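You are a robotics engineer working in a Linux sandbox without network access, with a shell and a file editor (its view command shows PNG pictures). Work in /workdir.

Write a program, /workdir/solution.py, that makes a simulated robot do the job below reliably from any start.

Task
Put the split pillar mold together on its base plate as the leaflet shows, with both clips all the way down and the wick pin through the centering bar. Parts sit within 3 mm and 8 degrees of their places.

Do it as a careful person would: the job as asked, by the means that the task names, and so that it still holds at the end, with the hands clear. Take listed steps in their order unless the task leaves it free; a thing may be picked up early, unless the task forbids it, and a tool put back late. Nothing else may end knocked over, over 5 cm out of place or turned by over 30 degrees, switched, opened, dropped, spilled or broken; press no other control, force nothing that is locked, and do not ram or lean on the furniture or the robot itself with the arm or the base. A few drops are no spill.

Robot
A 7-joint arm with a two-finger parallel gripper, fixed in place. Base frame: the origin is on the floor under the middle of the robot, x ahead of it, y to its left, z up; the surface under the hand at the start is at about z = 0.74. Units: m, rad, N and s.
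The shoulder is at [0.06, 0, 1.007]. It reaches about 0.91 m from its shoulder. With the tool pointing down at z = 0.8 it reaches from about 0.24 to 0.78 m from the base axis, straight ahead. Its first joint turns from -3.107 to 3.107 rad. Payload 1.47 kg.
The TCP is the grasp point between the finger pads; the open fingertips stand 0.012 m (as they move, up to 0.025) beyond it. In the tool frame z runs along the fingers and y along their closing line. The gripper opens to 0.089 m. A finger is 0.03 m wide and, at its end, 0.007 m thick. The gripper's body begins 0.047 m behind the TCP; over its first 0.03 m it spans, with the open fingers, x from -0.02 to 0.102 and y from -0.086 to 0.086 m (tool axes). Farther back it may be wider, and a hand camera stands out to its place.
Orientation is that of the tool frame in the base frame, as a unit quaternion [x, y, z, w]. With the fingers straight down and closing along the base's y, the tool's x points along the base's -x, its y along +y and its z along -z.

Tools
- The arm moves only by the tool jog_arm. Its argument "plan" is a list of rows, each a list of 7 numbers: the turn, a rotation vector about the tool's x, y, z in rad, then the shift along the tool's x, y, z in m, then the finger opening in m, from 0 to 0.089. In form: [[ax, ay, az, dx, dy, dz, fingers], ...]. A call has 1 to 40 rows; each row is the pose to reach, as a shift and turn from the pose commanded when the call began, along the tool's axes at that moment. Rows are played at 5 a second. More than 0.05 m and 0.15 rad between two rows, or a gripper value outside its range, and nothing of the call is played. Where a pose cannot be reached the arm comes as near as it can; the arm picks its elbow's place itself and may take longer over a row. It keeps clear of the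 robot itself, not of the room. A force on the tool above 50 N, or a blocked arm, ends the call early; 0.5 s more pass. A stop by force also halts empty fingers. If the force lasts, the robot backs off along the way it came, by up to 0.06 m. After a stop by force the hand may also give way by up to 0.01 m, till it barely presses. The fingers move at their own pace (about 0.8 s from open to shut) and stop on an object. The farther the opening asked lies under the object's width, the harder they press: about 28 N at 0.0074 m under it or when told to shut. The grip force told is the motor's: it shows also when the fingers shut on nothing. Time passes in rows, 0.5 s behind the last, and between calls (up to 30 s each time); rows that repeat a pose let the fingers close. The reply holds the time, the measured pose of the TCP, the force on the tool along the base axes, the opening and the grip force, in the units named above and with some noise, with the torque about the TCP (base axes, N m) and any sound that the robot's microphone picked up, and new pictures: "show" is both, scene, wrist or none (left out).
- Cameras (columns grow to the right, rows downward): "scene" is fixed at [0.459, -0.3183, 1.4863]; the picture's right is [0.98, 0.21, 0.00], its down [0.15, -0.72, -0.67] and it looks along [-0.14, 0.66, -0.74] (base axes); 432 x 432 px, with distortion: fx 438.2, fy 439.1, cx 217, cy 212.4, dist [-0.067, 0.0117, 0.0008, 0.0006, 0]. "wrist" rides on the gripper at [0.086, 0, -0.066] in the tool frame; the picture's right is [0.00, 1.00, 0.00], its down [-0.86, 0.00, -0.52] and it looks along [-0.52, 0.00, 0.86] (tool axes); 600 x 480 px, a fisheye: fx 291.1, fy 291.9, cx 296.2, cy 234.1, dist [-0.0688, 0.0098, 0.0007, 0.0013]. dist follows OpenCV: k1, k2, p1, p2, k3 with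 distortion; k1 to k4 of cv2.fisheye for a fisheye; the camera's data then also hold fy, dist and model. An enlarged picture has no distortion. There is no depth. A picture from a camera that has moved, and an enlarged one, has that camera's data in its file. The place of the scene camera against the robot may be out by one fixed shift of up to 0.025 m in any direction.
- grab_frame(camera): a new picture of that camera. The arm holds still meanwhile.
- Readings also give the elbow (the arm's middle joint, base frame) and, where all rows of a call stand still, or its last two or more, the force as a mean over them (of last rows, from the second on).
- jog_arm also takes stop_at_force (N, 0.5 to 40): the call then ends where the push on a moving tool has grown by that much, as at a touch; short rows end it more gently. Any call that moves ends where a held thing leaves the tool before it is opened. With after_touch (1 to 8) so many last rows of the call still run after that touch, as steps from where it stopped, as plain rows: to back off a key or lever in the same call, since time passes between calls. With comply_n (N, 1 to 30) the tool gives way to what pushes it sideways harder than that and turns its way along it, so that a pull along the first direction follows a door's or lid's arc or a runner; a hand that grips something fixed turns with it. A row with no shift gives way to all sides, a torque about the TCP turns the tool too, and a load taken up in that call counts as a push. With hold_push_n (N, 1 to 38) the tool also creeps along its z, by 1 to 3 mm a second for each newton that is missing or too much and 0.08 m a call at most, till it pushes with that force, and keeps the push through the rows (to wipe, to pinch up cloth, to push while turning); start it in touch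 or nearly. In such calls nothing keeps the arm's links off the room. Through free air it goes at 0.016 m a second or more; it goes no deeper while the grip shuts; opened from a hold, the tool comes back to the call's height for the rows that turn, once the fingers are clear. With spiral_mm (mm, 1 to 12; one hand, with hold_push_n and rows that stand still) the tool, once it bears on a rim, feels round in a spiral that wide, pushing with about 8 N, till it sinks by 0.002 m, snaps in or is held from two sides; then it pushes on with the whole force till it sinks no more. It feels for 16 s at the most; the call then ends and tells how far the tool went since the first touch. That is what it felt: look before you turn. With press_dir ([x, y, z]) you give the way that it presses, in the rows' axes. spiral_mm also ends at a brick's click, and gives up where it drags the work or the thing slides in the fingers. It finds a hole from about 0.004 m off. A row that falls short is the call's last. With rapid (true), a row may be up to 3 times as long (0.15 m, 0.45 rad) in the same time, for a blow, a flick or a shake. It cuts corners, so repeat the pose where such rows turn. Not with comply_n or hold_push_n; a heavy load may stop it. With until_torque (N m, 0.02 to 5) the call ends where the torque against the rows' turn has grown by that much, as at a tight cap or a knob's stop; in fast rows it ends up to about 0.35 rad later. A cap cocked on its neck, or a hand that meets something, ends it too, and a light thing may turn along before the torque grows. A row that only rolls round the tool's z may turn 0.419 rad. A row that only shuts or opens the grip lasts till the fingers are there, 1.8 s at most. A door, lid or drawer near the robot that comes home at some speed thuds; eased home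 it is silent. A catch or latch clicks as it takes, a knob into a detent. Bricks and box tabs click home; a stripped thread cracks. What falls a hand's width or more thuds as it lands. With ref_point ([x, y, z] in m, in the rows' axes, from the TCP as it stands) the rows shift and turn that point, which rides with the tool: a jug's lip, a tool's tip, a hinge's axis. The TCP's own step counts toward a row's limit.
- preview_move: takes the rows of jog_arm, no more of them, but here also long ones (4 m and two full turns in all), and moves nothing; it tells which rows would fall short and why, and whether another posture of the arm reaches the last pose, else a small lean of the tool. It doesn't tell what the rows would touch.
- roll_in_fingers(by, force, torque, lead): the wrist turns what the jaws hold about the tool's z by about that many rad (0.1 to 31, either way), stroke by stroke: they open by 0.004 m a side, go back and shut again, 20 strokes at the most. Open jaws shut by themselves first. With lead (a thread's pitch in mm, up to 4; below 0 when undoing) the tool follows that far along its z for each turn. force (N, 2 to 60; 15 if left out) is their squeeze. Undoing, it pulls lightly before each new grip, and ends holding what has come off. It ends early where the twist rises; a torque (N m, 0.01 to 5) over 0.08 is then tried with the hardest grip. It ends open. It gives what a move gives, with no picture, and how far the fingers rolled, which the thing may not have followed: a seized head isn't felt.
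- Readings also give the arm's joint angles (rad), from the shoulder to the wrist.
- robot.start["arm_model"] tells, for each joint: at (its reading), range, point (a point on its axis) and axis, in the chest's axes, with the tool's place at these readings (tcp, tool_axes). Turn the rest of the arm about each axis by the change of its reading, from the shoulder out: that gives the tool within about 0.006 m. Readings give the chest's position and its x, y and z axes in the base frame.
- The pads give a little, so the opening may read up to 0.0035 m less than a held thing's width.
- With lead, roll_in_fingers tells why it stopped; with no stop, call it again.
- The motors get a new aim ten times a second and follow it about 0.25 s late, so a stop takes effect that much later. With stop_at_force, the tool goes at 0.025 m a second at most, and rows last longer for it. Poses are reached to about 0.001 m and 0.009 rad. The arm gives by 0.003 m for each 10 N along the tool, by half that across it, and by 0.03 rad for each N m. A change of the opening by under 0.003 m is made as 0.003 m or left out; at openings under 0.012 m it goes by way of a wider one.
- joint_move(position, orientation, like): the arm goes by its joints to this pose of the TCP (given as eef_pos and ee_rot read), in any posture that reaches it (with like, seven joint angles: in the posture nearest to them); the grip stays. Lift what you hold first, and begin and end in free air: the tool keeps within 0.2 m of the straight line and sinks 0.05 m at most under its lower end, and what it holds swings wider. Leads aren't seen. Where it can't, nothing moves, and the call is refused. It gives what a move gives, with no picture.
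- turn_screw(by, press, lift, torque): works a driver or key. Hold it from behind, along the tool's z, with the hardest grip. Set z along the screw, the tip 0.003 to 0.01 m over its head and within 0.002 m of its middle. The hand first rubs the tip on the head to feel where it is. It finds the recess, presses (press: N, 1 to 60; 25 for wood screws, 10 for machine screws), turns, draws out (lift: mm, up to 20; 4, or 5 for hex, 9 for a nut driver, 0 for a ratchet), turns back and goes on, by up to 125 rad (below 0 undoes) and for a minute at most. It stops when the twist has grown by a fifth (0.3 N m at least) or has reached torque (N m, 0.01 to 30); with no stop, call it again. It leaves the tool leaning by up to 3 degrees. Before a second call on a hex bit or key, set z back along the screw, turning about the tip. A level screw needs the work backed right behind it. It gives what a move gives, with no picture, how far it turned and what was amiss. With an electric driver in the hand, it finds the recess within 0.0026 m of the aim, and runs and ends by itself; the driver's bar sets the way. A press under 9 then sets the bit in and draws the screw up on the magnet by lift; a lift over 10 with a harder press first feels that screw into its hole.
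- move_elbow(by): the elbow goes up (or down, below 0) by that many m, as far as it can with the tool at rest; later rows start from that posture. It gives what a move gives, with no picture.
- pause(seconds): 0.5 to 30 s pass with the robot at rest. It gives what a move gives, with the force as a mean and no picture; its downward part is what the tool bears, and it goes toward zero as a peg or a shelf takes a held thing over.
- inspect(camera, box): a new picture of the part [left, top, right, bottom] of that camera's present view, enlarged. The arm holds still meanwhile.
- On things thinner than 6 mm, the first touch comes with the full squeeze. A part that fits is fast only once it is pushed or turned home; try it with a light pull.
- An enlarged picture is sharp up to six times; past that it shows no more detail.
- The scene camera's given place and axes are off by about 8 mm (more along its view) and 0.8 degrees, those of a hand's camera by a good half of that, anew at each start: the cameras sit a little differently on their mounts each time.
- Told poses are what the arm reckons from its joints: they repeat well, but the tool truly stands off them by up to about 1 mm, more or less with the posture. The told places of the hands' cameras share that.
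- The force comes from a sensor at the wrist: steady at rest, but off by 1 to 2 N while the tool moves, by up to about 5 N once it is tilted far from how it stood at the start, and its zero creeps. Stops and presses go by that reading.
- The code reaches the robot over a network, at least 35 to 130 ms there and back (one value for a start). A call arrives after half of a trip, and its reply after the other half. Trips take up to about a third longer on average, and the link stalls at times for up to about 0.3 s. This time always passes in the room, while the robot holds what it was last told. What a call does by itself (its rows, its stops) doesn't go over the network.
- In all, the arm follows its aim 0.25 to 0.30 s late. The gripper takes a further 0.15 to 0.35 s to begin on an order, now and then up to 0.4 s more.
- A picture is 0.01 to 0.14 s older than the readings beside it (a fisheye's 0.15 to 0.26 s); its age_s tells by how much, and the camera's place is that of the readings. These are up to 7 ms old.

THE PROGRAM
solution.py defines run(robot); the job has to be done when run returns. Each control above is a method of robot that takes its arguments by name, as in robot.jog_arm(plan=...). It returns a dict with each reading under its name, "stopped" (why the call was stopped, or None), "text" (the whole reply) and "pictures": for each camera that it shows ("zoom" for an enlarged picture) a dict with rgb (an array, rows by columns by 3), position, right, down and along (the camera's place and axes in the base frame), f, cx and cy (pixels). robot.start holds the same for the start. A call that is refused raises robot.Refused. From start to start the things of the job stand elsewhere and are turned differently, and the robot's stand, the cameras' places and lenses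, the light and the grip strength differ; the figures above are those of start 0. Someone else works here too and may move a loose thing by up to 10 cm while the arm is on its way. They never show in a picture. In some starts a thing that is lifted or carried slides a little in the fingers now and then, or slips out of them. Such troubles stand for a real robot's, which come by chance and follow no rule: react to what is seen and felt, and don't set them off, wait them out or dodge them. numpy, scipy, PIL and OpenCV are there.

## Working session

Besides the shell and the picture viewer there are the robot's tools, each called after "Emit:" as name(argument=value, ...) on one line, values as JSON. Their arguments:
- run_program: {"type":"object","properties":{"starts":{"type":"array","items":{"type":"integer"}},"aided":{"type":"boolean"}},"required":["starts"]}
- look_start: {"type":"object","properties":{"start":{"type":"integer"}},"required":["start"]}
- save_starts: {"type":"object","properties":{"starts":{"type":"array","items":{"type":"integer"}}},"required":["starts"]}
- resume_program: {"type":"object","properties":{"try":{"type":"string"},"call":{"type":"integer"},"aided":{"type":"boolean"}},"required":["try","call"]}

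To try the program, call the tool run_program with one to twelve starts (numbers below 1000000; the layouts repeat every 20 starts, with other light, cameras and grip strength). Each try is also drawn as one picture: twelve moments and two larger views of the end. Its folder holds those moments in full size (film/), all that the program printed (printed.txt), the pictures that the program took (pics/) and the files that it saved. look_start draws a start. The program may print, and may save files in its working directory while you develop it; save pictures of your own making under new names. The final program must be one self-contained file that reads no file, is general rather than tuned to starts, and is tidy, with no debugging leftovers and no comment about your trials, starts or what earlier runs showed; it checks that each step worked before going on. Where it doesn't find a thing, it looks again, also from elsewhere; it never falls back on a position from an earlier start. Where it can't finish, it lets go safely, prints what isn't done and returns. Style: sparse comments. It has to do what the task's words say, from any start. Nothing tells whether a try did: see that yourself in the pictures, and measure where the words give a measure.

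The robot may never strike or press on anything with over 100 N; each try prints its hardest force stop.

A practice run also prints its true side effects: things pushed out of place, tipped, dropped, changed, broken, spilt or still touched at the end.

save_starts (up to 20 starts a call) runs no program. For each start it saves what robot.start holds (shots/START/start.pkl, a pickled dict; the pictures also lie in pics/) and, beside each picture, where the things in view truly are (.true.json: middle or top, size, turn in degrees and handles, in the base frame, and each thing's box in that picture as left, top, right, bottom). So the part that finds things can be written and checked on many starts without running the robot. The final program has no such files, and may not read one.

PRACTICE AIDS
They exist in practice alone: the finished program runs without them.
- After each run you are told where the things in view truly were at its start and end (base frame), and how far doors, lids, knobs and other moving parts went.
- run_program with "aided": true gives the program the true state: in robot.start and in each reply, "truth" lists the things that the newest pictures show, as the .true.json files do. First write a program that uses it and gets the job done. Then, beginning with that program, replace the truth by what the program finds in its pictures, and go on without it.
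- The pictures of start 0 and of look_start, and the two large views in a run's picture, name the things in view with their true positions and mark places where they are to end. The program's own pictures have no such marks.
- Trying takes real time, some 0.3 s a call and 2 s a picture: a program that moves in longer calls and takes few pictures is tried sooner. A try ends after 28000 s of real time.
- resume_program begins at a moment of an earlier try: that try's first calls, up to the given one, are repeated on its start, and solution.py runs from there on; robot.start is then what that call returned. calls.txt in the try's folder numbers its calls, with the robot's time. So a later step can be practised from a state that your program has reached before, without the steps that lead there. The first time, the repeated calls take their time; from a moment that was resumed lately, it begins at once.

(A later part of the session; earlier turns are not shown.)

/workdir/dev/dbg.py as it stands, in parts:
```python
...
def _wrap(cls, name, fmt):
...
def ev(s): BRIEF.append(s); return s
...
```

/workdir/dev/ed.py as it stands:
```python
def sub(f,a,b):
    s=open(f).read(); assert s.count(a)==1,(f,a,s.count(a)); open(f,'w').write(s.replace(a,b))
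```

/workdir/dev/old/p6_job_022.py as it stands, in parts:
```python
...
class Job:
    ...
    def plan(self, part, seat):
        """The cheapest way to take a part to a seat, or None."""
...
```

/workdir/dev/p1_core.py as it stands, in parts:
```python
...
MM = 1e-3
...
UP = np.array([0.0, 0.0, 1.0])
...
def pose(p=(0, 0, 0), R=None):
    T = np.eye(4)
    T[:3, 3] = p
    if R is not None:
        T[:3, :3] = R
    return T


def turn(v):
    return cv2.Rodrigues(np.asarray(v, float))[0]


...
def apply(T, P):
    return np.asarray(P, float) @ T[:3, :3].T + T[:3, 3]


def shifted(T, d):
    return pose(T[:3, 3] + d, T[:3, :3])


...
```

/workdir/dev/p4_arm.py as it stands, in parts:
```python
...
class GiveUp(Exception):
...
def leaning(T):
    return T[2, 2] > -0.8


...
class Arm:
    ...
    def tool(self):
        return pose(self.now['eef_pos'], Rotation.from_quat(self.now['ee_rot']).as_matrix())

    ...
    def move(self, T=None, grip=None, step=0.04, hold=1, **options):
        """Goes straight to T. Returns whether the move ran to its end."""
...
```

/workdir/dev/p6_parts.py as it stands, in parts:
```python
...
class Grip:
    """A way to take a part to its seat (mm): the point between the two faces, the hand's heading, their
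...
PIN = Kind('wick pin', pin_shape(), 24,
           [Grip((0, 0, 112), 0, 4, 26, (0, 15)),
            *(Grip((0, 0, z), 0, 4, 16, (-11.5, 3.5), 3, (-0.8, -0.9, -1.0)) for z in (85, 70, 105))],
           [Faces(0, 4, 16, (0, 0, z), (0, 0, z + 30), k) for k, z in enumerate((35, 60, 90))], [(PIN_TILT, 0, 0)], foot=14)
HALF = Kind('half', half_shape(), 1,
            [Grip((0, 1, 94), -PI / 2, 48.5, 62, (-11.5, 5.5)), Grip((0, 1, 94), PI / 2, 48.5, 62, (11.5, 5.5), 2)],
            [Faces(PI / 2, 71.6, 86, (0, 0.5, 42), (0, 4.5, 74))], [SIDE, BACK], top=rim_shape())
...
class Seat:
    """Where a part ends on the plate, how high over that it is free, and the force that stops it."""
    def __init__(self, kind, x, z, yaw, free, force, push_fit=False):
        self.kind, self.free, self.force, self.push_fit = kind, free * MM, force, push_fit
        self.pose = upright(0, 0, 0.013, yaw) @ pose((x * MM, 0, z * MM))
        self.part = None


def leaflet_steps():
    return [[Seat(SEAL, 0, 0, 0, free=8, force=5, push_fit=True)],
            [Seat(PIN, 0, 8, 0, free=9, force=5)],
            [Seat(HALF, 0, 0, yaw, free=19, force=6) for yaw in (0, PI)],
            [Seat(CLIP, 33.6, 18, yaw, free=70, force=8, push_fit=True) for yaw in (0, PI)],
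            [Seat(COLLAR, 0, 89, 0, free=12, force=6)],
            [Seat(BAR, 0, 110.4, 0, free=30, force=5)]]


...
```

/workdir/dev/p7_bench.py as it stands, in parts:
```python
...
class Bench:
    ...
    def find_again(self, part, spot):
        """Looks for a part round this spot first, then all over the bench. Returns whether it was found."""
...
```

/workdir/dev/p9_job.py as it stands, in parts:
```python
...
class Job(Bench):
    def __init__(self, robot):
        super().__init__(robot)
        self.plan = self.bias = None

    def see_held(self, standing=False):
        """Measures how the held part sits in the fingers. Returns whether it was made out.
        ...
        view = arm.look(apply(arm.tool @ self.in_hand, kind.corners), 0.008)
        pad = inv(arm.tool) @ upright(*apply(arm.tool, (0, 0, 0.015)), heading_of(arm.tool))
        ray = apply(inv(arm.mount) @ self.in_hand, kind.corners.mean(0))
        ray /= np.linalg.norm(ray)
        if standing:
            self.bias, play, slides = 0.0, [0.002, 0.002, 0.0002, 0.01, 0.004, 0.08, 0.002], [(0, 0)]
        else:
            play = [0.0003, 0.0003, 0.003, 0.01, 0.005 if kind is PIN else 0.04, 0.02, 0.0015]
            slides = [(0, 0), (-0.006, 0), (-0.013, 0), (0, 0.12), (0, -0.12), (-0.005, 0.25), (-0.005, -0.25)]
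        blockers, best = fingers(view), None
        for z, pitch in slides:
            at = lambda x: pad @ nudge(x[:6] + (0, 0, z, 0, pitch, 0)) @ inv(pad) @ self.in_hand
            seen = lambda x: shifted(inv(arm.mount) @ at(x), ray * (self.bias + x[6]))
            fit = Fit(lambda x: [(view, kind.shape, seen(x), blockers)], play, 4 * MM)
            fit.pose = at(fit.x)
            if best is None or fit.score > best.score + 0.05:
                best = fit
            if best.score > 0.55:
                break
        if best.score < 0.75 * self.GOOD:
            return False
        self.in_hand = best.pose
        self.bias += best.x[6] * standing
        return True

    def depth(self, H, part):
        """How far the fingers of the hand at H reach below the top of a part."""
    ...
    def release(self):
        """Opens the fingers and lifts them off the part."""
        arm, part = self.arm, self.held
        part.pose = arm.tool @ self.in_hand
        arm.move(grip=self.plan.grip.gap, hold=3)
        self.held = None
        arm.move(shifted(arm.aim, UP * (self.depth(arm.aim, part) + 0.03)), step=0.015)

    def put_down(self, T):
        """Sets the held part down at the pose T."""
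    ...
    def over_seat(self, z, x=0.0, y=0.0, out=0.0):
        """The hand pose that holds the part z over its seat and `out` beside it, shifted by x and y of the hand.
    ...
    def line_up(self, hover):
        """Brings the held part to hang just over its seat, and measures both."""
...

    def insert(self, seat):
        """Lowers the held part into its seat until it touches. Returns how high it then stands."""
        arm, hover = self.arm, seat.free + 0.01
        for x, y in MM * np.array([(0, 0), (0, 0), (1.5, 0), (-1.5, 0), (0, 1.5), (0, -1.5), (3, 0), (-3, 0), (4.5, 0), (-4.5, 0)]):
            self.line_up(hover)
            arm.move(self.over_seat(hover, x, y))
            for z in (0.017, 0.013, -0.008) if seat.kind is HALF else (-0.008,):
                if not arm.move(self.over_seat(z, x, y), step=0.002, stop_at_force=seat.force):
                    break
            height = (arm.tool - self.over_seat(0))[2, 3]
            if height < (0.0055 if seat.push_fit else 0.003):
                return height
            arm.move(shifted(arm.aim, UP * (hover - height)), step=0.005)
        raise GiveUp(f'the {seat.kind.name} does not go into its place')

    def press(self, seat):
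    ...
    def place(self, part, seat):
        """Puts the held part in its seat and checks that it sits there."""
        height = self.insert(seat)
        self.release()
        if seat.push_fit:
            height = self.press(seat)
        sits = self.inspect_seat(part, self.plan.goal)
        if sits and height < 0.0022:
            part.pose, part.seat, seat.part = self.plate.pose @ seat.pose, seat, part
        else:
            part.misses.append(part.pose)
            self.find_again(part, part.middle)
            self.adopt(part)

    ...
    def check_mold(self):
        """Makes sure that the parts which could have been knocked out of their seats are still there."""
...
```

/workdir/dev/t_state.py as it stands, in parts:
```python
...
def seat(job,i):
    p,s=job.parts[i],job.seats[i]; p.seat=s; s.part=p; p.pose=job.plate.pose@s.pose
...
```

```bash
cd /workdir/dev; sed -n 1,95p p3_shapes.py; cat dbg.py | head -120; cat build.sh
```

```text
# ---------------------------------------------------------------- shapes (mm; origin under the middle)

ANY = np.zeros(3)
BLUER = np.array([-1.0, 0.0, 1.0])
REDDER = np.array([1.0, -1.0, 0.0])
LIGHTER = np.full(3, 0.25)
BRIGHT = np.array([0.0, 0.0, 0.75])


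class Body:
    """A convex piece. Its outline is an edge, with the colour change `cue` towards its inside,
    which may depend on the place of the eye.

    Over the height `brim` it is left to the lines on the top face, when that is in view.
    """

    def __init__(self, corners, cue=None, behind=(), where=None, brim=np.inf):
        self.corners = np.asarray(corners, float) * MM
        self.cue, self.behind, self.where, self.brim = cue, behind, where, brim * MM


class Line:
    """An edge on a face, with the colour change `cue` towards its right as seen from outside."""

    def __init__(self, points, cue, facing=UP, behind=(), step=None):
        self.points = np.asarray(points, float) * MM
        self.cue, self.facing, self.behind, self.step = cue, np.asarray(facing, float), behind, step


class Shape:
    def __init__(self, bodies, lines=(), step=2.0):
        self.bodies, self.lines, self.step = bodies, lines, step * MM
        self.corners = np.vstack([b.corners for b in bodies])
        self.middle = (self.corners.min(0) + self.corners.max(0)) / 2
        self.size = np.linalg.norm(self.corners - self.middle, axis=1).max()

    def lying(self, tip):
        """The pose on the table, with its middle over the origin, after the turn `tip` from upright."""
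        T = pose(R=turn(tip))
        return shifted(T, np.r_[-apply(T, self.middle)[:2], TABLE - apply(T, self.corners)[:, 2].min()])


def arc(r, z, start=0.0, end=2 * PI, n=48):
    a = np.linspace(end, start, n + 1)
    return np.stack([r * np.cos(a), r * np.sin(a), np.full(n + 1, float(z))], 1)


def lathe(*profile, start=0.0, end=2 * PI):
    return np.vstack([arc(r, z, start, end) for r, z in profile])


def box(xs, ys, zs, bevel=0.0):
    corners = np.array([(x, y, z) for x in xs for y in ys for z in zs], float)
    if not bevel:
        return corners
    inward = np.sign(corners.mean(0) - corners) * bevel
    return np.vstack([corners + inward * (1 - e) for e in np.eye(3)])


def loop(points, z):
    """A closed outline from its corners, given anticlockwise."""
    return [(x, y, z) for x, y in [*points, points[0]][::-1]]


def plate_shape():
    top = np.vstack([box((-64.35, 64.35), (-49.5, 49.5), (11.8,)), box((-63.15, 63.15), (-48.3, 48.3), (13,))])
    straight = lambda P, way: (np.abs(P[:, 0]) < 0.061) | (np.abs(P[:, 1]) < 0.046)
    return Shape([Body(top, BLUER, where=straight)], [Line(arc(2, 20), LIGHTER, step=0.8 * MM)], 3)


def seal_shape():
    return Shape([Body(lathe((18.25, 0), (20.2, 1.8), (20.2, 14), (18.25, 16)), REDDER)],
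                 [Line(arc(4.25, 14.4), -LIGHTER, step=1.2 * MM), Line(arc(4.25, 1.6)[::-1], -LIGHTER, -UP, step=1.2 * MM)])


def pin_shape():
    shine = lambda eye: BRIGHT if abs(eye[2] - 0.066) < 0.8 * np.hypot(eye[0], eye[1]) else ANY
    return Shape([Body(lathe((2, 10), (2, 126), (0.7, 131.6)), shine, where=lambda P, way: P[:, 2] > 0.02),
                  Body(lathe((13, 8), (13, 10))), Body(lathe((2, 0), (3, 1), (3, 8)), shine, behind=(1,))],
                 [Line(arc(12.22, 10), ANY, behind=(0,), step=1.5 * MM), Line(arc(12.93, 9.2), ANY, behind=(0,), step=1.5 * MM),
                  Line(arc(12.93, 8.5)[::-1], ANY, -UP, behind=(2,), step=1.5 * MM),
                  Line(arc(0.7, 131.6), LIGHTER, step=0.5 * MM)], 4)


def rim_shape():
    lines = [Line([(23.2 * s, 0, 99.7), (21.2 * s, 0, 99.7)][::s], BLUER, step=0.5 * MM) for s in (1, -1)]
    return Shape([Body(arc(24, 99.7, end=PI))], lines + [Line(arc(23.4, 99.7, end=PI), BLUER, step=1.5 * MM),
                                                         Line(arc(21.0, 99.7, end=PI)[::-1], BLUER, step=1.5 * MM)])


def half_shape():
    tube = Body(lathe((24.2, 0), (24.2, 99), (23.4, 99.7), end=PI), ANY, behind=(1, 2, 3, 4),
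                where=lambda P, way: np.hypot(P[:, 0], P[:, 1]) > 0.0233, brim=98)


# ---- development wrapper
import pickle, time, traceback
np.set_printoptions(precision=1, suppress=True, linewidth=200)
LOG, LINES, BRIEF = [], [], []
def say(*a): LINES.append(' '.join(str(x) for x in a))
def _arm(s): return getattr(s, 'arm', None) or (s.bench.arm if hasattr(s, 'bench') else s)
def _wrap(cls, name, fmt):
    f = getattr(cls, name)
    def g(self, *a, **k):
        t, c = _arm(self).now['clock'], time.process_time()
        r = f(self, *a, **k)
        s = fmt(self, a, k, r)
        c = time.process_time() - c
        if s: say('%5.0f' % t, name, s, '(cpu %.0f)' % c if c > 3 else '')
        return r
    setattr(cls, name, g)
FITS = []
_fi = Fit.__init__
def _fit(self, *a, **k):
    _fi(self, *a, **k); FITS.append(self); del FITS[:-8]
    for e, h in zip(self.edges, self.hits):
        if e.count:
            m = e.view.__dict__.setdefault('marks', []); m.append((self.score, e.uv.astype(np.float32), h.astype(np.float32)))
            m.sort(key=lambda x: -x[0]); del m[3:]
Fit.__init__ = _fit
def _look(self, a, k, v):
    v.n = len(LOG); v.clock = self.now['clock']; LOG.append(v); del FITS[:]
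_wrap(Arm, 'look', _look)
def sc(): return '#%d ' % (len(LOG)-1) + ' '.join('%.2f/%d' % (f.score, f.count) for f in FITS)
def P(T): return None if T is None else '%s %.1f' % (T[:3, 3]*1e3, np.degrees(yaw_of(T))) + (' tilt %.0f' % np.degrees(np.arccos(T[2, 2])) if T[2, 2] < 0.999 else '')
def ev(s): BRIEF.append(s); return s
def _mv(self, a, k, r):
    n = self.now; extra = {q: v for q, v in n.items() if 'sound' in q or 'heard' in q}
    if not r or extra or 'stop_at_force' in k:
        if n['stopped'] and 'stop_at_force' not in k: ev('STOP %.0fs ' % n['clock'] + n['stopped'][17:50])
        return '%s z %.4f F %s o %.4f %s %s' % (r, n['eef_pos'][2], n['ft_force'], n['opening'], (n['stopped'] or '')[:70], extra or '')
_wrap(Arm, 'play', _mv)
_wrap(Arm, 'travel', lambda s, a, k, r: None if r else ev('TRAVEL FAILED') + ' %s %s' % (P(a[0]), s.now['stopped']))
_wrap(Arm, 'jump', lambda s, a, k, r: None if r else '%s %s %s %s' % (r, s.now['joint angles'], a[1], s.now['stopped'] if r is None else ev('JUMP STOP ' + s.now['stopped'][:50])))
_wrap(Bench, 'detect', lambda s, a, k, r: '%s %s' % (a[0].kind.name, P(a[0].pose)))
_wrap(Bench, 'matches', lambda s, a, k, r: None if len(a) < 4 else '%s #%d %s' % (a[0].kind.name, len(LOG)-1, '; '.join('%.2f %s' % (m, P(T)) for m, T in r[:4])))
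_wrap(Bench, 'examine', lambda s, a, k, r: '%s %.2f %s #%d' % (a[0].kind.name, r[0], P(r[1]), len(LOG)-1))
_wrap(Bench, 'calibrate', lambda s, a, k, r: '%s %s' % (FITS[-1].x*1e3, sc()))
_wrap(Bench, 'find_again', lambda s, a, k, r: ev(('again %s' if r else 'LOST %s') % a[0].kind.name) + ' %s' % P(a[0].pose))
_wrap(Bench, 'see', lambda s, a, k, r: '%s %s %s %s' % (a[0].kind.name, r or ev('unseen '+a[0].kind.name), P(a[0].pose), sc()))
def _held(s, a, k, r):
    X = s.in_hand
    return '%s o %.4f at %s axis %s bias %.1f %s' % (r or ev('NOT HELD '+s.held.kind.name), s.arm.opening, X[:3, 3]*1e3, np.degrees(X[:2, 2]), 1e3*(s.bias if k else FITS[0].x[6] if FITS and len(FITS[0].x) == 7 else 0), sc())
_wrap(Job, 'see_held', _held)
def lean(T): return np.degrees(np.arccos(np.clip(-T[2, 2], -1, 1))).round()
_wrap(Job, 'choose', lambda s, a, k, r: ev('SHOVE ' + r[0].kind.name) if not r[1] else '---- %s %s cost %.1f lean %s -> %s' % (r[0].kind.name, 'seat' if r[1].seat else ev('aside'), r[1].cost, lean(r[0].pose @ r[1].hand), lean(r[1].goal @ r[1].hand)))
_wrap(Planner, 'route', lambda s, a, k, r: ev('no route') if r is None else 'z %.3f..%.3f n %d' % (min(H[2, 3] for H in r), max(H[2, 3] for H in r), len(r)))
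def _seat(s, a, k, r):
    D = inv(s.plate.pose @ a[1]) @ a[0].pose
    return '%s %s %s %s' % (a[0].kind.name, r or ev('SEAT %s %s' % (r, a[0].kind.name)), np.r_[D[:3, 3]*1e3, np.degrees(rotvec(D))], sc())
_wrap(Bench, 'inspect_seat', _seat)
_wrap(Job, "press", lambda s, a, k, r: (ev if r > 0.001 else str)("press %s %.1f" % (a[0].kind.name, r*1e3)))
_wrap(Job, 'insert', lambda s, a, k, r: (ev if abs(r) > 0.0015 and not a[0].push_fit else str)('%s short %.1f' % (a[0].kind.name, r*1e3)))
_wrap(Arm, 'push', lambda s, a, k, r: 'F %s' % s.force)
_wrap(Job, 'pick', lambda s, a, k, r: 'o %.4f' % s.arm.opening if r else ev('NOT PICKED '+a[0].kind.name))
_wrap(Job, 'place', lambda s, a, k, r: 'ok' if a[1].part else ev('NOT PLACED '+a[0].kind.name))
_rec = Job.recover
def _recover(self):
    say('%5.0f' % self.arm.now['clock'], ev('SLIP ' + self.held.kind.name), P(self.arm.tool), self.arm.now['stopped']); _rec(self)
Job.recover = _recover
_run = run
def run(robot):
    t = time.time()
    try: _run(robot)
    except Exception: print(traceback.format_exc()[-900:])
    open('trace.txt', 'w').write('\n'.join(LINES)+'\n')
    out = []
    for v in LOG:
        d = dict(v.__dict__); d['rgb'] = cv2.imencode('.jpg', d['rgb'], [cv2.IMWRITE_JPEG_QUALITY, 96, cv2.IMWRITE_JPEG_SAMPLING_FACTOR, cv2.IMWRITE_JPEG_SAMPLING_FACTOR_444])[1]; out.append(d)
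    pickle.dump(out, open('views.pkl', 'wb'))
    print('; '.join(BRIEF)[:600], '| real %.0f s' % (time.time()-t))
#!/bin/bash
cd /workdir/dev
if [ "$1" = final ]; then cat p[0-9]_*.py > ../solution.py
elif [ "$1" = inj ]; then (cat p[0-9]_*.py dbg.py inj.py; echo "$2") > ../solution.py
else cat p[0-9]_*.py dbg.py > ../solution.py; fi
python3 -m py_compile ../solution.py && wc -l ../solution.py
```

```bash
cd /workdir; sed -n 1,200p runs/033_start78/trace.txt | cut -c1-220 | head -120
```

```text
   24 detect base plate [228.5 389.3 740. ] 119.5 
   24 calibrate [ 8.6 -3.6 -0.5  3.1 -1.2 -0.7 -3.  14.3 -2. ] #18 0.70/1162 
   43 detect seal [126.5 640.8 740. ] 4.9 
   43 detect wick pin [417.8 469.7 754. ] -0.6 
   43 detect half [397.3 207.6 740. ] 93.0 
   43 detect half [222.4 628.2 740. ] -49.7 
   43 detect clip [ 31.2 533.8 740. ] 125.8 
   43 detect clip [438.6 396.6 740. ] -37.0 
   43 detect collar [ 83.4 469.5 740. ] 1.7 
   43 detect centering bar [567.5 420.6 740. ] 161.4 
   43 choose ---- seal seat cost 0.1 lean 0.0 -> 0.0 
   58 play True z 0.8208 F [-0.2, 0.3, 0.2] o 0.0560   
   65 see seal True [126.2 640.  740. ] -6.5 #19 0.57/98 0.76/98 
   65 play True z 0.7923 F [-0.1, -0.3, 0.2] o 0.0560   
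   67 see seal True [126.6 639.9 740. ] -4.1 #20 0.76/100 0.77/100 
   68 play True z 0.7689 F [-0.1, 0.1, 0.4] o 0.0560   
   72 see_held True o 0.0391 at [-0.6 -0.4 29. ] axis [0.  0.1] bias -0.2 #21 0.81/71 
   43 pick o 0.0391 
   74 route z 0.791..0.824 n 18 
   79 see_held True o 0.0391 at [-0.8 -0.5 29.1] axis [0.6 0.1] bias 0.6 #22 0.85/71 
   79 see base plate True [237.7 384.9 740. ] 119.5 #23 0.76/109 0.76/109 
   81 see_held True o 0.0391 at [-0.8 -0.5 29.1] axis [0.7 0.1] bias 0.6 #24 0.82/71 
   81 see base plate True [237.5 385.4 740. ] 119.4 #25 0.77/112 0.77/112 
   82 play False z 0.7854 F [-0.3, 0.3, 0.6] o 0.0391 stopped in row 10: the force on the tool changed by as much as was ask  
   74 insert seal short 3.3 
   91 play False z 0.7969 F [0.3, 0.1, 0.4] o 0.0203 stopped in row 9: the force on the tool changed by as much as was aske  
   91 push F [-0.7 -1.8 18.6] 
   88 press press seal -0.6 
  114 see base plate True [237.6 385.4 740. ] 119.4 #26 0.66/160 0.66/160 
  113 inspect_seat seal True [-0.8  0.7  2.4  0.  -0.5  0.1] #27 0.88/98 0.88/98 
   74 place ok 
  114 choose ---- wick pin seat cost 0.0 lean 0.0 -> 0.0 
  121 play True z 0.9510 F [-0.1, 0.1, -0.3] o 0.0255   
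  123 see wick pin True [417.5 469.6 754. ] -2.8 #28 0.64/165 0.64/165 
  123 play True z 0.9229 F [-0.4, 0.3, 0.0] o 0.0255   
  126 see wick pin True [417.8 470.  754. ] -4.6 #29 0.64/164 0.64/165 
  127 play True z 0.8756 F [-0.2, 0.1, 0.3] o 0.0255   
  132 see_held True o 0.0041 at [  0.6  -0.2 121.7] axis [-0.2 -0.2] bias -0.0 #30 0.64/132 
  114 pick o 0.0041 
  134 route z 0.884..0.919 n 20 
  138 see_held True o 0.0041 at [  0.9  -4.5 134.5] axis [-0.3  1.9] bias -0.0 #31 0.22/136 0.62/142 
  138 see base plate True [237.5 385.5 740. ] 119.6 #32 0.80/141 0.80/141 
  141 see_held True o 0.0041 at [  0.7  -2.2 134.5] axis [-0.3  0.9] bias 1.1 #33 0.65/139 
  141 see base plate True [237.3 385.6 740. ] 119.4 #34 0.80/140 0.80/140 
  142 play False z 0.9130 F [-0.3, 0.5, 0.5] o 0.0041 stopped in row 4: the force on the tool changed by as much as was aske  
  146 see_held True o 0.0041 at [  0.8  -1.2 134.5] axis [-0.3  0.5] bias 0.1 #35 0.65/140 
  146 see base plate True [237.7 385.4 740. ] 119.4 #36 0.80/140 0.80/140 
  147 play False z 0.9129 F [0.0, 0.5, 0.3] o 0.0041 stopped in row 4: the force on the tool changed by as much as was aske  
  151 see_held True o 0.0041 at [  0.4  -0.8 134.5] axis [-0.2  0.3] bias 1.4 #37 0.65/138 
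  151 see base plate True [237.7 385.6 740. ] 119.4 #38 0.81/141 0.81/141 
  152 play False z 0.9129 F [-0.3, 0.0, 0.8] o 0.0041 stopped in row 4: the force on the tool changed by as much as was aske  
  156 see_held True o 0.0041 at [  0.3  -0.1 134.5] axis [-0.2 -0.1] bias 1.1 #39 0.66/139 
  156 see base plate True [237.6 385.4 740. ] 119.4 #40 0.81/141 0.81/141 
  157 play False z 0.9123 F [-0.1, 0.3, -0.4] o 0.0041 stopped in row 5: the force on the tool changed by as much as was aske  
  160 see_held True o 0.0041 at [  0.1   0.1 135. ] axis [-0.1 -0.2] bias 1.2 #41 0.65/138 
  160 see base plate True [237.5 385.2 740. ] 119.4 #42 0.81/141 0.81/141 
  162 play False z 0.9126 F [-0.3, -0.2, 0.9] o 0.0041 stopped in row 4: the force on the tool changed by as much as was aske  
  165 see_held True o 0.0041 at [ -0.1  -0.  135.1] axis [-0.1 -0.2] bias 1.0 #43 0.66/139 
  165 see base plate True [237.5 385.5 740. ] 119.4 #44 0.81/141 0.81/141 
  166 play False z 0.9125 F [0.2, -0.2, -0.2] o 0.0041 stopped in row 5: the force on the tool changed by as much as was aske  
  170 see_held True o 0.0041 at [ -0.3   0.4 135.4] axis [ 0.  -0.3] bias 1.1 #45 0.66/139 
  170 see base plate True [237.4 385.7 740. ] 119.4 #46 0.81/141 0.81/141 
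  171 play False z 0.9126 F [-0.3, -0.2, 0.8] o 0.0041 stopped in row 4: the force on the tool changed by as much as was aske  
  175 see_held True o 0.0041 at [ -0.4   0.2 135.5] axis [ 0.  -0.3] bias 0.8 #47 0.66/139 
  175 see base plate True [237.4 385.3 740. ] 119.5 #48 0.81/140 0.81/140 
  176 play False z 0.9049 F [-0.5, -0.1, 1.8] o 0.0041 stopped in row 9: the force on the tool changed by as much as was aske  
  181 see_held True o 0.0041 at [ -0.6  -0.5 136. ] axis [0.1 0. ] bias 1.1 #49 0.66/138 
  181 see base plate True [237.4 385.4 740. ] 119.5 #50 0.81/140 0.81/140 
  182 play False z 0.9124 F [0.1, 0.2, 0.2] o 0.0041 stopped in row 5: the force on the tool changed by as much as was aske  
  186 see_held True o 0.0041 at [ -0.7  -0.4 136. ] axis [ 0.1 -0. ] bias 0.7 #51 0.66/139 
  186 see base plate True [237.5 385.5 740. ] 119.5 #52 0.81/140 0.81/140 
  187 play False z 0.9049 F [-0.1, 0.2, 0.4] o 0.0041 stopped in row 9: the force on the tool changed by as much as was aske  
  191 route z 0.898..0.927 n 20 
```

```bash
cd /workdir/dev; mkdir -p old/v4 && cp p[0-9]_*.py old/v4/
cat > /tmp/e1.py <<'EOF'
from ed import sub
sub('p6_parts.py', "[Grip((0, 0, 112), 0, 4, 26, (0, 15)),\n", "[Grip((0, 0, 95), 0, 4, 26, (0, 19)), Grip((0, 0, 112), 0, 4, 26, (0, 15), 3),\n")
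sub('p6_parts.py', "[Seat(PIN, 0, 8, 0, free=9, force=5)]", "[Seat(PIN, 0, 8, 0, free=18, force=5)]")
sub('p6_parts.py', "        self.part = None\n\n\ndef leaflet_steps", "        self.part, self.refusals = None, 0\n\n\ndef leaflet_steps")
sub('p9_job.py', "self.plan = self.bias = None", "self.plan = self.bias = self.as_stood = None")
sub('p9_job.py', "slides = [(0, 0), (-0.006, 0), (-0.013, 0), (0, 0.12)", "slides = [(0, 0), (-0.006, 0), (-0.013, 0), (-0.02, 0), (0, 0.12)")
sub('p9_job.py', """        self.in_hand = best.pose
        self.bias += best.x[6] * standing
        return True
""", """        self.in_hand = best.pose
        if standing:
            self.bias, self.as_stood = best.x[6], best.pose
        return True
""")
sub('p9_job.py', '''    def insert(self, seat):
        """Lowers the held part into its seat until it touches. Returns how high it then stands."""
        arm, hover = self.arm, seat.free + 0.01
        for x, y in MM * np.array([(0, 0), (0, 0), (1.5, 0), (-1.5, 0), (0, 1.5), (0, -1.5), (3, 0), (-3, 0), (4.5, 0), (-4.5, 0)]):
            self.line_up(hover)
            arm.move(self.over_seat(hover, x, y))
            for z in (0.017, 0.013, -0.008) if seat.kind is HALF else (-0.008,):
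                if not arm.move(self.over_seat(z, x, y), step=0.002, stop_at_force=seat.force):
                    break
            height = (arm.tool - self.over_seat(0))[2, 3]
            if height < (0.0055 if seat.push_fit else 0.003):
                return height
            arm.move(shifted(arm.aim, UP * (hover - height)), step=0.005)
        raise GiveUp(f'the {seat.kind.name} does not go into its place')
''', '''    def touch_down(self, seat, x, y):
        """Lowers the held part over its seat, shifted by x and y of the hand, until it touches. Returns its height."""
        self.arm.move(self.over_seat(seat.free + 0.01, x, y))
        for z in (0.017, 0.013, -0.008) if seat.kind is HALF else (-0.008,):
            if not self.arm.move(self.over_seat(z, x, y), step=0.002, stop_at_force=seat.force):
                break
        return (self.arm.tool - self.over_seat(0))[2, 3]

    def gauge_pin(self, seat):
        """Feels how far the pin has slid by standing its stub on the seal, beside the hole.

        From above, a slide and a tilt look alike, so the stub is moved along the camera's line of sight.
        """
        arm, foot = self.arm, self.in_hand[:3, 3]
        error = self.touch_down(seat, 0, 0.011) - 0.008
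        sight = foot - arm.mount[:3, 3]
        true = foot - sight * error / (arm.tool[2, :3] @ sight)
        shaft = apply(self.in_hand, self.plan.grip.point) - true
        self.in_hand = pose(true, turn(np.cross(self.in_hand[:3, 2], shaft / np.linalg.norm(shaft))) @ self.in_hand[:3, :3])
        self.see_held(standing=True)
        arm.move(shifted(arm.aim, UP * 0.02), step=0.005)

    def insert(self, seat):
        """Lowers the held part into its seat. Returns how high it then stands, or None if it does not go in."""
        arm, hover = self.arm, seat.free + 0.01
        for x, y in MM * np.array([(0, 0), (0, 0), (1.5, 0), (-1.5, 0), (0, 1.5), (0, -1.5), (3, 0), (-3, 0), (4.5, 0), (-4.5, 0)]):
            self.line_up(hover)
            if seat.kind is PIN and not leaning(arm.aim) and np.linalg.norm((self.in_hand - self.as_stood)[:3, 3]) > 0.003:
                self.gauge_pin(seat)
                self.line_up(hover)
            height = self.touch_down(seat, x, y)
            if height < (0.0055 if seat.push_fit else 0.003):
                return height
            arm.move(shifted(arm.aim, UP * max(0.005, hover - height)), step=0.005)
        return None
''')
sub('p9_job.py', '''        """Puts the held part in its seat and checks that it sits there."""
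        height = self.insert(seat)
        self.release()
''', '''        """Puts the held part in its seat and checks that it sits there. If it does not go in, it is put back."""
        height = self.insert(seat)
        if height is None:
            seat.refusals += 1
            if seat.refusals > 2:
                raise GiveUp(f'the {seat.kind.name} does not go into its place')
            part.misses.append(part.pose)
            self.put_down(part.pose)
            self.check_mold()
            self.find_again(part, part.middle)
            return
        self.release()
''')
sub('dbg.py', """(ev if abs(r) > 0.0015 and not a[0].push_fit else str)('%s short %.1f' % (a[0].kind.name, r*1e3)))""",
 """ev('REFUSED '+a[0].kind.name) if r is None else (ev if abs(r) > 0.0015 and not a[0].push_fit else str)('%s short %.1f' % (a[0].kind.name, r*1e3)))
_wrap(Job, 'touch_down', lambda s, a, k, r: '%.1f %.1f -> %.1f' % (a[1]*1e3, a[2]*1e3, r*1e3))
_wrap(Job, 'gauge_pin', lambda s, a, k, r: ev('gauge') + ' %s' % (s.in_hand[:3, 3]*1e3))""")
EOF
PYTHONPATH=. python3 /tmp/e1.py && ./build.sh && cat inj.py
```

```text
1930 ../solution.py


# ---- development only: let parts go on the way
RNG = None
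_follow, _carry = Arm.follow, Job.carry
def _inj_carry(self, H):
    global RNG
    RNG = RNG or np.random.default_rng(int(self.arm.robot.start['pictures']['scene']['rgb'].sum()) + SEED)
    part = self.held
    if not getattr(part, 'let', 0) and self.plan.seat and part.kind in KINDS and RNG.random() < CHANCE:
        part.let = 1
        path = Planner(self, part).route(H)
        if path:
            n = max(2, int(len(path) * RNG.uniform(*SPAN)))
            _follow(self.arm, path[:n])
            self.arm.move(shifted(self.arm.aim, UP * RNG.uniform(*LIFT)) @ nudge(np.r_[0, 0, 0, RNG.normal(0, TILT, 2), 0]))
            low = apply(self.arm.tool @ self.in_hand, part.kind.corners)[:, 2].min() - TABLE
            self.arm.move(grip=self.plan.grip.gap, hold=3)
            say(ev('LET %s %d/%d h%.0f' % (part.kind.name, n, len(path), low * 1e3)))
            raise Slipped
    part.let = 1
    return _carry(self, H)
Job.carry = _inj_carry
```

Emit:
run_program(starts=[78,63,68,61])

```text
start 78: the program ran to its end; ended at 543 s after 405 calls; force stops 0; side effects: none; picture: runs/034_start78/film.png
truly, at the start (base frame, m): mold base plate middle [0.238, 0.386, 0.75], turned 119.0 degrees; mold seal middle [0.126, 0.641, 0.748], turned -111.0 degrees; wick pin middle [0.418, 0.47, 0.82], turned -73.0 degrees; mold half middle [0.232, 0.636, 0.79], turned -49.0 degrees; mold half middle [0.385, 0.207, 0.79], turned 93.0 degrees; mold clip middle [0.439, 0.397, 0.769], turned -38.0 degrees; mold clip middle [0.031, 0.534, 0.769], turned 126.0 degrees; pouring collar middle [0.083, 0.47, 0.754], turned -78.0 degrees; centering bar middle [0.567, 0.421, 0.748], turned 161.0 degrees
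truly, at the end (base frame, m): mold base plate middle [0.238, 0.386, 0.75], turned 119.0 degrees; mold seal middle [0.237, 0.387, 0.761], turned -98.0 degrees; wick pin middle [0.238, 0.386, 0.827], turned -37.0 degrees; mold half middle [0.248, 0.393, 0.803], turned -61.0 degrees; mold half middle [0.227, 0.381, 0.803], turned 119.0 degrees; mold clip middle [0.254, 0.357, 0.8], turned -61.0 degrees; mold clip middle [0.221, 0.416, 0.8], turned 119.0 degrees; pouring collar middle [0.238, 0.387, 0.856], turned -71.0 degrees; centering bar middle [0.238, 0.386, 0.871], turned 119.0 degrees; wick pin holder middle [0.418, 0.47, 0.751], turned -73.0 degrees; pillar mold leaflet middle [0.301, 0.797, 0.873], turned -55.0 degrees
The wick pin slipped out of the fingers; looking for it.
The mold is put together.
SLIP wick pin; again wick pin; wick pin short 1.6 | real 560 s

start 63: the program ran to its end; ended at 753 s after 539 calls; force stops 0; side effects: none; picture: runs/034_start63/film.png
truly, at the start (base frame, m): mold base plate middle [0.369, 0.425, 0.75], turned -20.0 degrees; mold seal middle [0.131, 0.482, 0.748], turned 176.0 degrees; wick pin middle [0.587, 0.472, 0.82], turned -81.0 degrees; mold half middle [0.277, 0.618, 0.79], turned -71.0 degrees; mold half middle [0.636, 0.253, 0.79], turned 116.0 degrees; mold clip middle [0.42, 0.257, 0.769], turned -53.0 degrees; mold clip middle [0.223, 0.556, 0.769], turned -168.0 degrees; pouring collar middle [0.112, 0.619, 0.754], turned 8.0 degrees; centering bar middle [0.482, 0.318, 0.748], turned 130.0 degrees
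truly, at the end (base frame, m): mold base plate middle [0.369, 0.426, 0.75], turned -20.0 degrees; mold seal middle [0.369, 0.426, 0.761], turned -176.0 degrees; wick pin middle [0.369, 0.426, 0.827], turned 103.0 degrees; mold half middle [0.374, 0.437, 0.803], turned -20.0 degrees; mold half middle [0.365, 0.414, 0.803], turned 160.0 degrees; mold clip middle [0.401, 0.414, 0.8], turned -20.0 degrees; mold clip middle [0.338, 0.438, 0.8], turned 160.0 degrees; pouring collar middle [0.37, 0.425, 0.856], turned 18.0 degrees; centering bar middle [0.369, 0.425, 0.871], turned 160.0 degrees; wick pin holder middle [0.587, 0.473, 0.751], turned -81.0 degrees; pillar mold leaflet middle [0.457, 0.738, 0.873], turned -36.0 degrees; sample candle pair middle [0.771, 0.53, 0.834], turned 135.0 degrees
The half slipped out of the fingers; looking for it.
The mold is put together.
TRAVEL FAILED; TRAVEL FAILED; REFUSED wick pin; again wick pin; NOT PLACED wick pin; SLIP half; again half | real 733 s

start 68: the program ran to its end; ended at 457 s after 339 calls; force stops 0; side effects: none; picture: runs/034_start68/film.png
truly, at the start (base frame, m): mold base plate middle [0.521, 0.025, 0.75], turned -85.0 degrees; mold seal middle [0.398, 0.057, 0.748], turned -110.0 degrees; wick pin middle [0.655, -0.079, 0.82], turned -111.0 degrees; mold half middle [0.488, 0.213, 0.79], turned -43.0 degrees; mold half middle [0.488, -0.131, 0.79], turned 82.0 degrees; mold clip middle [0.404, -0.088, 0.769], turned -70.0 degrees; mold clip middle [0.523, 0.276, 0.769], turned 115.0 degrees; pouring collar middle [0.409, 0.344, 0.754], turned 73.0 degrees; centering bar middle [0.709, -0.177, 0.748], turned 33.0 degrees; fall candle middle [0.427, 0.59, 0.824], turned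 -86.0 degrees
truly, at the end (base frame, m): mold base plate middle [0.521, 0.025, 0.75], turned -85.0 degrees; mold seal middle [0.522, 0.025, 0.761], turned -117.0 degrees; wick pin middle [0.522, 0.024, 0.827], turned -102.0 degrees; mold half middle [0.534, 0.025, 0.803], turned -87.0 degrees; mold half middle [0.509, 0.023, 0.803], turned 93.0 degrees; mold clip middle [0.524, -0.009, 0.8], turned -87.0 degrees; mold clip middle [0.519, 0.058, 0.8], turned 94.0 degrees; pouring collar middle [0.522, 0.024, 0.856], turned 56.0 degrees; centering bar middle [0.521, 0.023, 0.871], turned 95.0 degrees; wick pin holder middle [0.655, -0.079, 0.751], turned -111.0 degrees; pillar mold leaflet middle [0.818, 0.192, 0.873], turned -87.0 degrees; sample candle pair middle [0.82, -0.17, 0.834], turned 90.0 degrees
The mold is put together.
 | real 506 s

start 61: the program ran to its end; ended at 474 s after 326 calls; force stops 0; side effects: none; picture: runs/034_start61/film.png
truly, at the start (base frame, m): mold base plate middle [0.395, 0.257, 0.75], turned -140.0 degrees; mold seal middle [0.269, 0.424, 0.748], turned 81.0 degrees; wick pin middle [0.605, 0.349, 0.82], turned -41.0 degrees; mold half middle [0.352, 0.385, 0.79], turned -42.0 degrees; mold half middle [0.658, 0.151, 0.79], turned 141.0 degrees; mold clip middle [0.355, 0.163, 0.769], turned -25.0 degrees; mold clip middle [0.254, 0.542, 0.769], turned 137.0 degrees; pouring collar middle [0.219, 0.612, 0.754], turned -125.0 degrees; centering bar middle [0.532, 0.111, 0.748], turned -7.0 degrees
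truly, at the end (base frame, m): mold base plate middle [0.395, 0.257, 0.75], turned -140.0 degrees; mold seal middle [0.395, 0.257, 0.761], turned 90.0 degrees; wick pin middle [0.395, 0.257, 0.827], turned -45.0 degrees; mold half middle [0.388, 0.266, 0.803], turned 41.0 degrees; mold half middle [0.403, 0.248, 0.803], turned -139.0 degrees; mold clip middle [0.421, 0.279, 0.8], turned 42.0 degrees; mold clip middle [0.37, 0.235, 0.8], turned -139.0 degrees; pouring collar middle [0.395, 0.257, 0.856], turned -115.0 degrees; centering bar middle [0.394, 0.257, 0.871], turned 40.0 degrees; wick pin holder middle [0.605, 0.349, 0.751], turned -41.0 degrees; pillar mold leaflet middle [0.475, 0.634, 0.873], turned -50.0 degrees
The mold is put together.
 | real 499 s
```

```bash
cd /workdir; awk '/choose ---- wick/{f=1} /choose ---- half/{f=0} f' runs/034_start63/trace.txt | cut -c1-170 | grep -v "see base" | head -120
```

```text
  111 choose ---- wick pin seat cost 1.2 lean 6.0 -> 6.0 
  117 play True z 0.9504 F [0.3, 0.2, -0.6] o 0.0255   
  119 see wick pin True [586.7 471.1 754. ] 4.5 #26 0.74/163 0.74/164 
  119 play True z 0.9232 F [0.3, -0.1, -0.5] o 0.0255   
  122 see wick pin True [587.  470.6 754. ] 10.1 #27 0.76/163 0.76/163 
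  123 play True z 0.8535 F [0.2, 0.0, -0.6] o 0.0255   
  129 see_held True o 0.0039 at [13.5 -1.3 98.8] axis [-5.9  0.3] bias -0.8 #28 0.64/122 
  111 pick o 0.0039 
  131 route z 0.862..0.891 n 14 
  134 see_held True o 0.0039 at [13.3 -1.1 99.5] axis [-5.8  0. ] bias 0.4 #29 0.64/126 
  137 see_held True o 0.0039 at [13.3 -1.  99.4] axis [-5.8 -0. ] bias -0.3 #31 0.65/123 
  138 play False z 0.8671 F [-0.1, -0.2, -0.6] o 0.0039 stopped in row 11: the force on the tool changed by as much as was ask  
  137 touch_down 0.0 0.0 -> 5.9 
  144 see_held True o 0.0039 at [ 13.6  -1.  101.1] axis [-5.8 -0.1] bias -0.5 #33 0.64/124 
  145 play False z 0.8690 F [0.2, 0.0, -0.4] o 0.0039 stopped in row 15: the force on the tool changed by as much as was ask  
  144 touch_down 0.0 0.0 -> 6.1 
  152 see_held True o 0.0039 at [ 13.6  -1.  101. ] axis [-5.8 -0.1] bias -0.4 #35 0.64/124 
  153 play False z 0.8683 F [-0.3, 0.1, -1.0] o 0.0039 stopped in row 15: the force on the tool changed by as much as was ask  
  152 touch_down 1.5 0.0 -> 5.4 
  160 see_held True o 0.0039 at [ 13.6  -1.  101. ] axis [-5.8 -0.1] bias -0.5 #37 0.64/124 
  161 play False z 0.8693 F [-0.2, -0.1, -0.8] o 0.0039 stopped in row 14: the force on the tool changed by as much as was ask  
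  160 touch_down -1.5 0.0 -> 6.5 
  168 see_held True o 0.0039 at [ 13.6  -1.  101. ] axis [-5.8 -0.1] bias -0.4 #39 0.64/124 
  169 play False z 0.8702 F [0.2, 0.3, -0.3] o 0.0039 stopped in row 15: the force on the tool changed by as much as was ask  
  168 touch_down 0.0 1.5 -> 7.4 
  175 see_held True o 0.0039 at [ 13.6  -1.  100.9] axis [-5.8 -0.1] bias -0.5 #41 0.64/124 
  177 play False z 0.8668 F [-0.3, -0.2, 0.0] o 0.0039 stopped in row 16: the force on the tool changed by as much as was ask  
  175 touch_down 0.0 -1.5 -> 4.0 
  183 see_held True o 0.0039 at [ 13.6  -1.  100.9] axis [-5.8 -0.2] bias -0.3 #43 0.64/124 
  184 play False z 0.8701 F [-0.3, -0.2, 1.1] o 0.0039 stopped in row 15: the force on the tool changed by as much as was ask  
  183 touch_down 3.0 0.0 -> 7.3 
  191 see_held True o 0.0039 at [ 13.6  -1.  101. ] axis [-5.7 -0.2] bias -0.3 #45 0.64/124 
  192 play False z 0.8701 F [0.2, 0.3, -0.5] o 0.0039 stopped in row 14: the force on the tool changed by as much as was ask  
  191 touch_down -3.0 0.0 -> 7.3 
  199 see_held True o 0.0039 at [ 13.6  -1.  100.9] axis [-5.7 -0.2] bias -0.3 #47 0.65/124 
  200 play False z 0.8699 F [0.1, 0.4, 0.1] o 0.0039 stopped in row 13: the force on the tool changed by as much as was ask  
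  199 touch_down 4.5 0.0 -> 7.2 
  206 see_held True o 0.0039 at [ 13.6  -1.  100.8] axis [-5.7 -0.2] bias -0.3 #49 0.64/124 
  207 play False z 0.8700 F [-0.3, -0.1, 1.5] o 0.0039 stopped in row 14: the force on the tool changed by as much as was ask  
  206 touch_down -4.5 0.0 -> 7.3 
  131 insert REFUSED wick pin 
  213 route z 0.864..0.895 n 14 
  216 play True z 0.8813 F [-0.1, 0.4, -0.6] o 0.0039   
  218 play False z 0.8629 F [0.2, 0.7, 0.2] o 0.0039 stopped in row 14: the force on the tool changed by as much as was ask  
  233 inspect_seat seal True [-0.3 -1.5  4.3  1.1 -0.1  0.1] #53 0.87/98 0.87/98 
  242 matches wick pin #55 0.42 [435.6 635.  753.8] 54.9 tilt 95; 0.28 [572.2 536.6 753.8] -126.4 tilt 95; 0.25 [556.8 547.7 753.8] -126.4 tilt 95; 0.19 [436.8 444.4 753.
  242 examine wick pin 0.26 [433.9 638.2 752.5] 54.6 tilt 86 #59 (cpu 5)
  260 examine wick pin 0.33 [430.9 640.5 748.3] 54.0 tilt 91 #63 (cpu 5)
  283 examine wick pin 0.58 [573.6 469.2 776.1] -78.0 tilt 105 #67 
  234 find_again again wick pin [573.6 469.2 776.1] -78.0 tilt 105 (cpu 14)
  131 place NOT PLACED wick pin (cpu 16)
  309 choose ---- wick pin seat cost 14.6 lean 53.0 -> 52.0 
  318 play True z 0.9116 F [1.3, 2.5, -1.7] o 0.0159   
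  321 play True z 0.8724 F [1.3, 2.4, -1.5] o 0.0159   
  325 play True z 0.8537 F [1.6, 2.5, -1.8] o 0.0159   
  326 see wick pin True [577.8 470.6 776.1] -78.4 tilt 105 #68 0.49/148 0.49/148 
  326 play True z 0.8254 F [1.6, 2.8, -1.5] o 0.0159   
  329 see wick pin True [578.  471.3 776.1] -78.3 tilt 105 #69 0.42/150 0.42/150 
  330 play True z 0.7803 F [1.3, 2.6, -1.6] o 0.0159   
  335 see_held True o 0.0039 at [41.7 -1.2 63.8] axis [-44.7  -0. ] bias 2.7 #70 0.52/125 
  309 pick o 0.0039 
  337 route z 0.815..0.873 n 37 
  353 see_held True o 0.0039 at [41.6 -1.5 63.6] axis [-44.8   0.2] bias -0.3 #71 0.43/124 0.22/126 0.17/128 0.20/132 0.32/118 0.42/126 0.38/92 0.30/126 
  356 see_held True o 0.0039 at [41.4 -1.7 63.5] axis [-44.8   0.5] bias -0.7 #73 0.42/125 0.25/130 0.20/130 0.21/130 0.29/118 0.22/124 0.19/121 0.32/126 
  357 play False z 0.8409 F [2.2, 2.4, -0.6] o 0.0039 stopped in row 14: the force on the tool changed by as much as was ask  
  356 touch_down 0.0 0.0 -> 7.9 
  363 see_held True o 0.0039 at [41.6 -1.9 63.6] axis [-44.8   0.8] bias -0.2 #75 0.44/128 0.27/131 0.22/133 0.26/134 0.32/122 0.27/126 0.17/122 0.29/129 
  365 play False z 0.8411 F [2.2, 2.5, -0.4] o 0.0039 stopped in row 14: the force on the tool changed by as much as was ask  
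  363 touch_down 0.0 0.0 -> 7.8 
  371 see_held True o 0.0039 at [41.7 -1.9 63.6] axis [-44.8   0.8] bias -0.2 #77 0.44/128 0.28/132 0.23/133 0.26/134 0.35/124 0.25/126 0.23/125 0.30/128 
  373 play False z 0.8331 F [3.1, 2.8, -0.4] o 0.0039 stopped in row 18: the force on the tool changed by as much as was ask  
  371 touch_down 1.5 0.0 -> -0.2 
  337 insert wick pin short -0.2 
  382 inspect_seat wick pin True [ 0.2  0.5  2.1 -0.1 -0.2 -0.4] #80 0.58/164 0.29/165 
  337 place ok 
```

```bash
cd /workdir; awk '/choose ---- wick/{f=1} /choose ---- half/{f=0} f' runs/034_start78/trace.txt | cut -c1-170 | grep -v "see base" | head -60
```

```text
  112 choose ---- wick pin seat cost 0.0 lean 0.0 -> 0.0 
  119 play True z 0.9516 F [-0.3, 0.2, 0.2] o 0.0261   
  121 see wick pin True [417.4 469.9 754. ] -5.8 #28 0.66/165 0.66/165 
  121 play True z 0.9226 F [-0.1, 0.0, 0.3] o 0.0261   
  124 see wick pin True [417.5 469.7 754. ] -8.0 #29 0.64/164 0.64/165 
  125 play True z 0.8549 F [-0.3, 0.0, 0.1] o 0.0261   
  131 see_held True o 0.0041 at [  0.   -0.3 100.9] axis [ 0.1 -0.2] bias -0.4 #30 0.61/119 
  112 pick o 0.0041 
  133 route z 0.863..0.892 n 16 
  137 SLIP wick pin [241.2 403.6 892. ] -90.0 tilt 180 stopped in row 16: the held thing left the tool; the commanded pose is now the measured one
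  146 inspect_seat seal True [ 1.2 -1.1  4.5  1.   0.3 -0.4] #33 0.85/98 0.86/98 
  154 matches wick pin #35 0.41 [293.3 432.2 753.8] 52.1 tilt 95; 0.25 [277.2 443.8 753.8] 52.5 tilt 95; 0.19 [452.3 392.9 754. ] 2.9; 0.17 [ 85.7 462.  754. ] -6.8 
  154 examine wick pin 0.52 [293.8 432.4 753.8] 52.5 tilt 95 #39 (cpu 5)
  147 find_again again wick pin [293.8 432.4 753.8] 52.5 tilt 95 (cpu 6)
  171 choose ---- wick pin seat cost 16.5 lean 38.0 -> 57.0 
  178 play True z 0.9117 F [0.5, 2.0, -0.3] o 0.0159   
  181 play True z 0.8732 F [0.7, 2.3, -0.6] o 0.0159   
  185 play True z 0.8351 F [0.6, 2.2, -0.4] o 0.0159   
  187 see wick pin True [294.8 433.  753.8] 51.5 tilt 95 #40 0.45/147 0.45/147 
  187 play True z 0.8072 F [0.7, 2.2, -0.5] o 0.0159   
  190 see wick pin True [293.9 433.3 753.8] 52.4 tilt 95 #41 0.45/148 0.45/148 
  191 play True z 0.7710 F [0.2, 2.0, -0.5] o 0.0159   
  195 see_held True o 0.0041 at [47.9 -0.4 58.8] axis [-48.2   0.3] bias 0.5 #42 0.38/122 
  171 pick o 0.0041 
  197 route z 0.793..0.873 n 28 
  208 see_held True o 0.0041 at [45.3 -0.5 57.2] axis [-48.2   0. ] bias -0.5 #43 0.43/115 0.26/123 0.22/126 0.15/127 0.38/110 0.40/122 0.15/30 0.28/121 
  210 see_held True o 0.0041 at [42.  -1.  63.6] axis [-44.2   0.4] bias -1.0 #45 0.33/114 0.27/121 0.25/124 0.17/125 0.38/109 0.39/121 0.18/28 0.29/119 
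  212 see_held True o 0.0041 at [45.6 -0.6 56.6] axis [-48.2   0.2] bias -0.2 #47 0.38/122 0.20/122 0.21/125 0.21/125 0.44/115 0.34/119 0.16/113 0.23/117 
  214 see_held True o 0.0041 at [45.8 -0.7 56.8] axis [-48.2   0.1] bias -0.7 #49 0.39/115 0.26/122 0.19/123 0.17/125 0.38/109 0.38/121 0.19/27 0.27/120 
  215 play False z 0.8319 F [-2.8, -2.6, 0.7] o 0.0041 stopped in row 17: the force on the tool changed by as much as was ask  
  214 touch_down 0.0 0.0 -> 1.6 
  197 insert wick pin short 1.6 
  224 inspect_seat wick pin True [-0.1  0.1  1.8 -0.3  0.  -0.4] #52 0.45/163 0.21/162 
  197 place ok 
```

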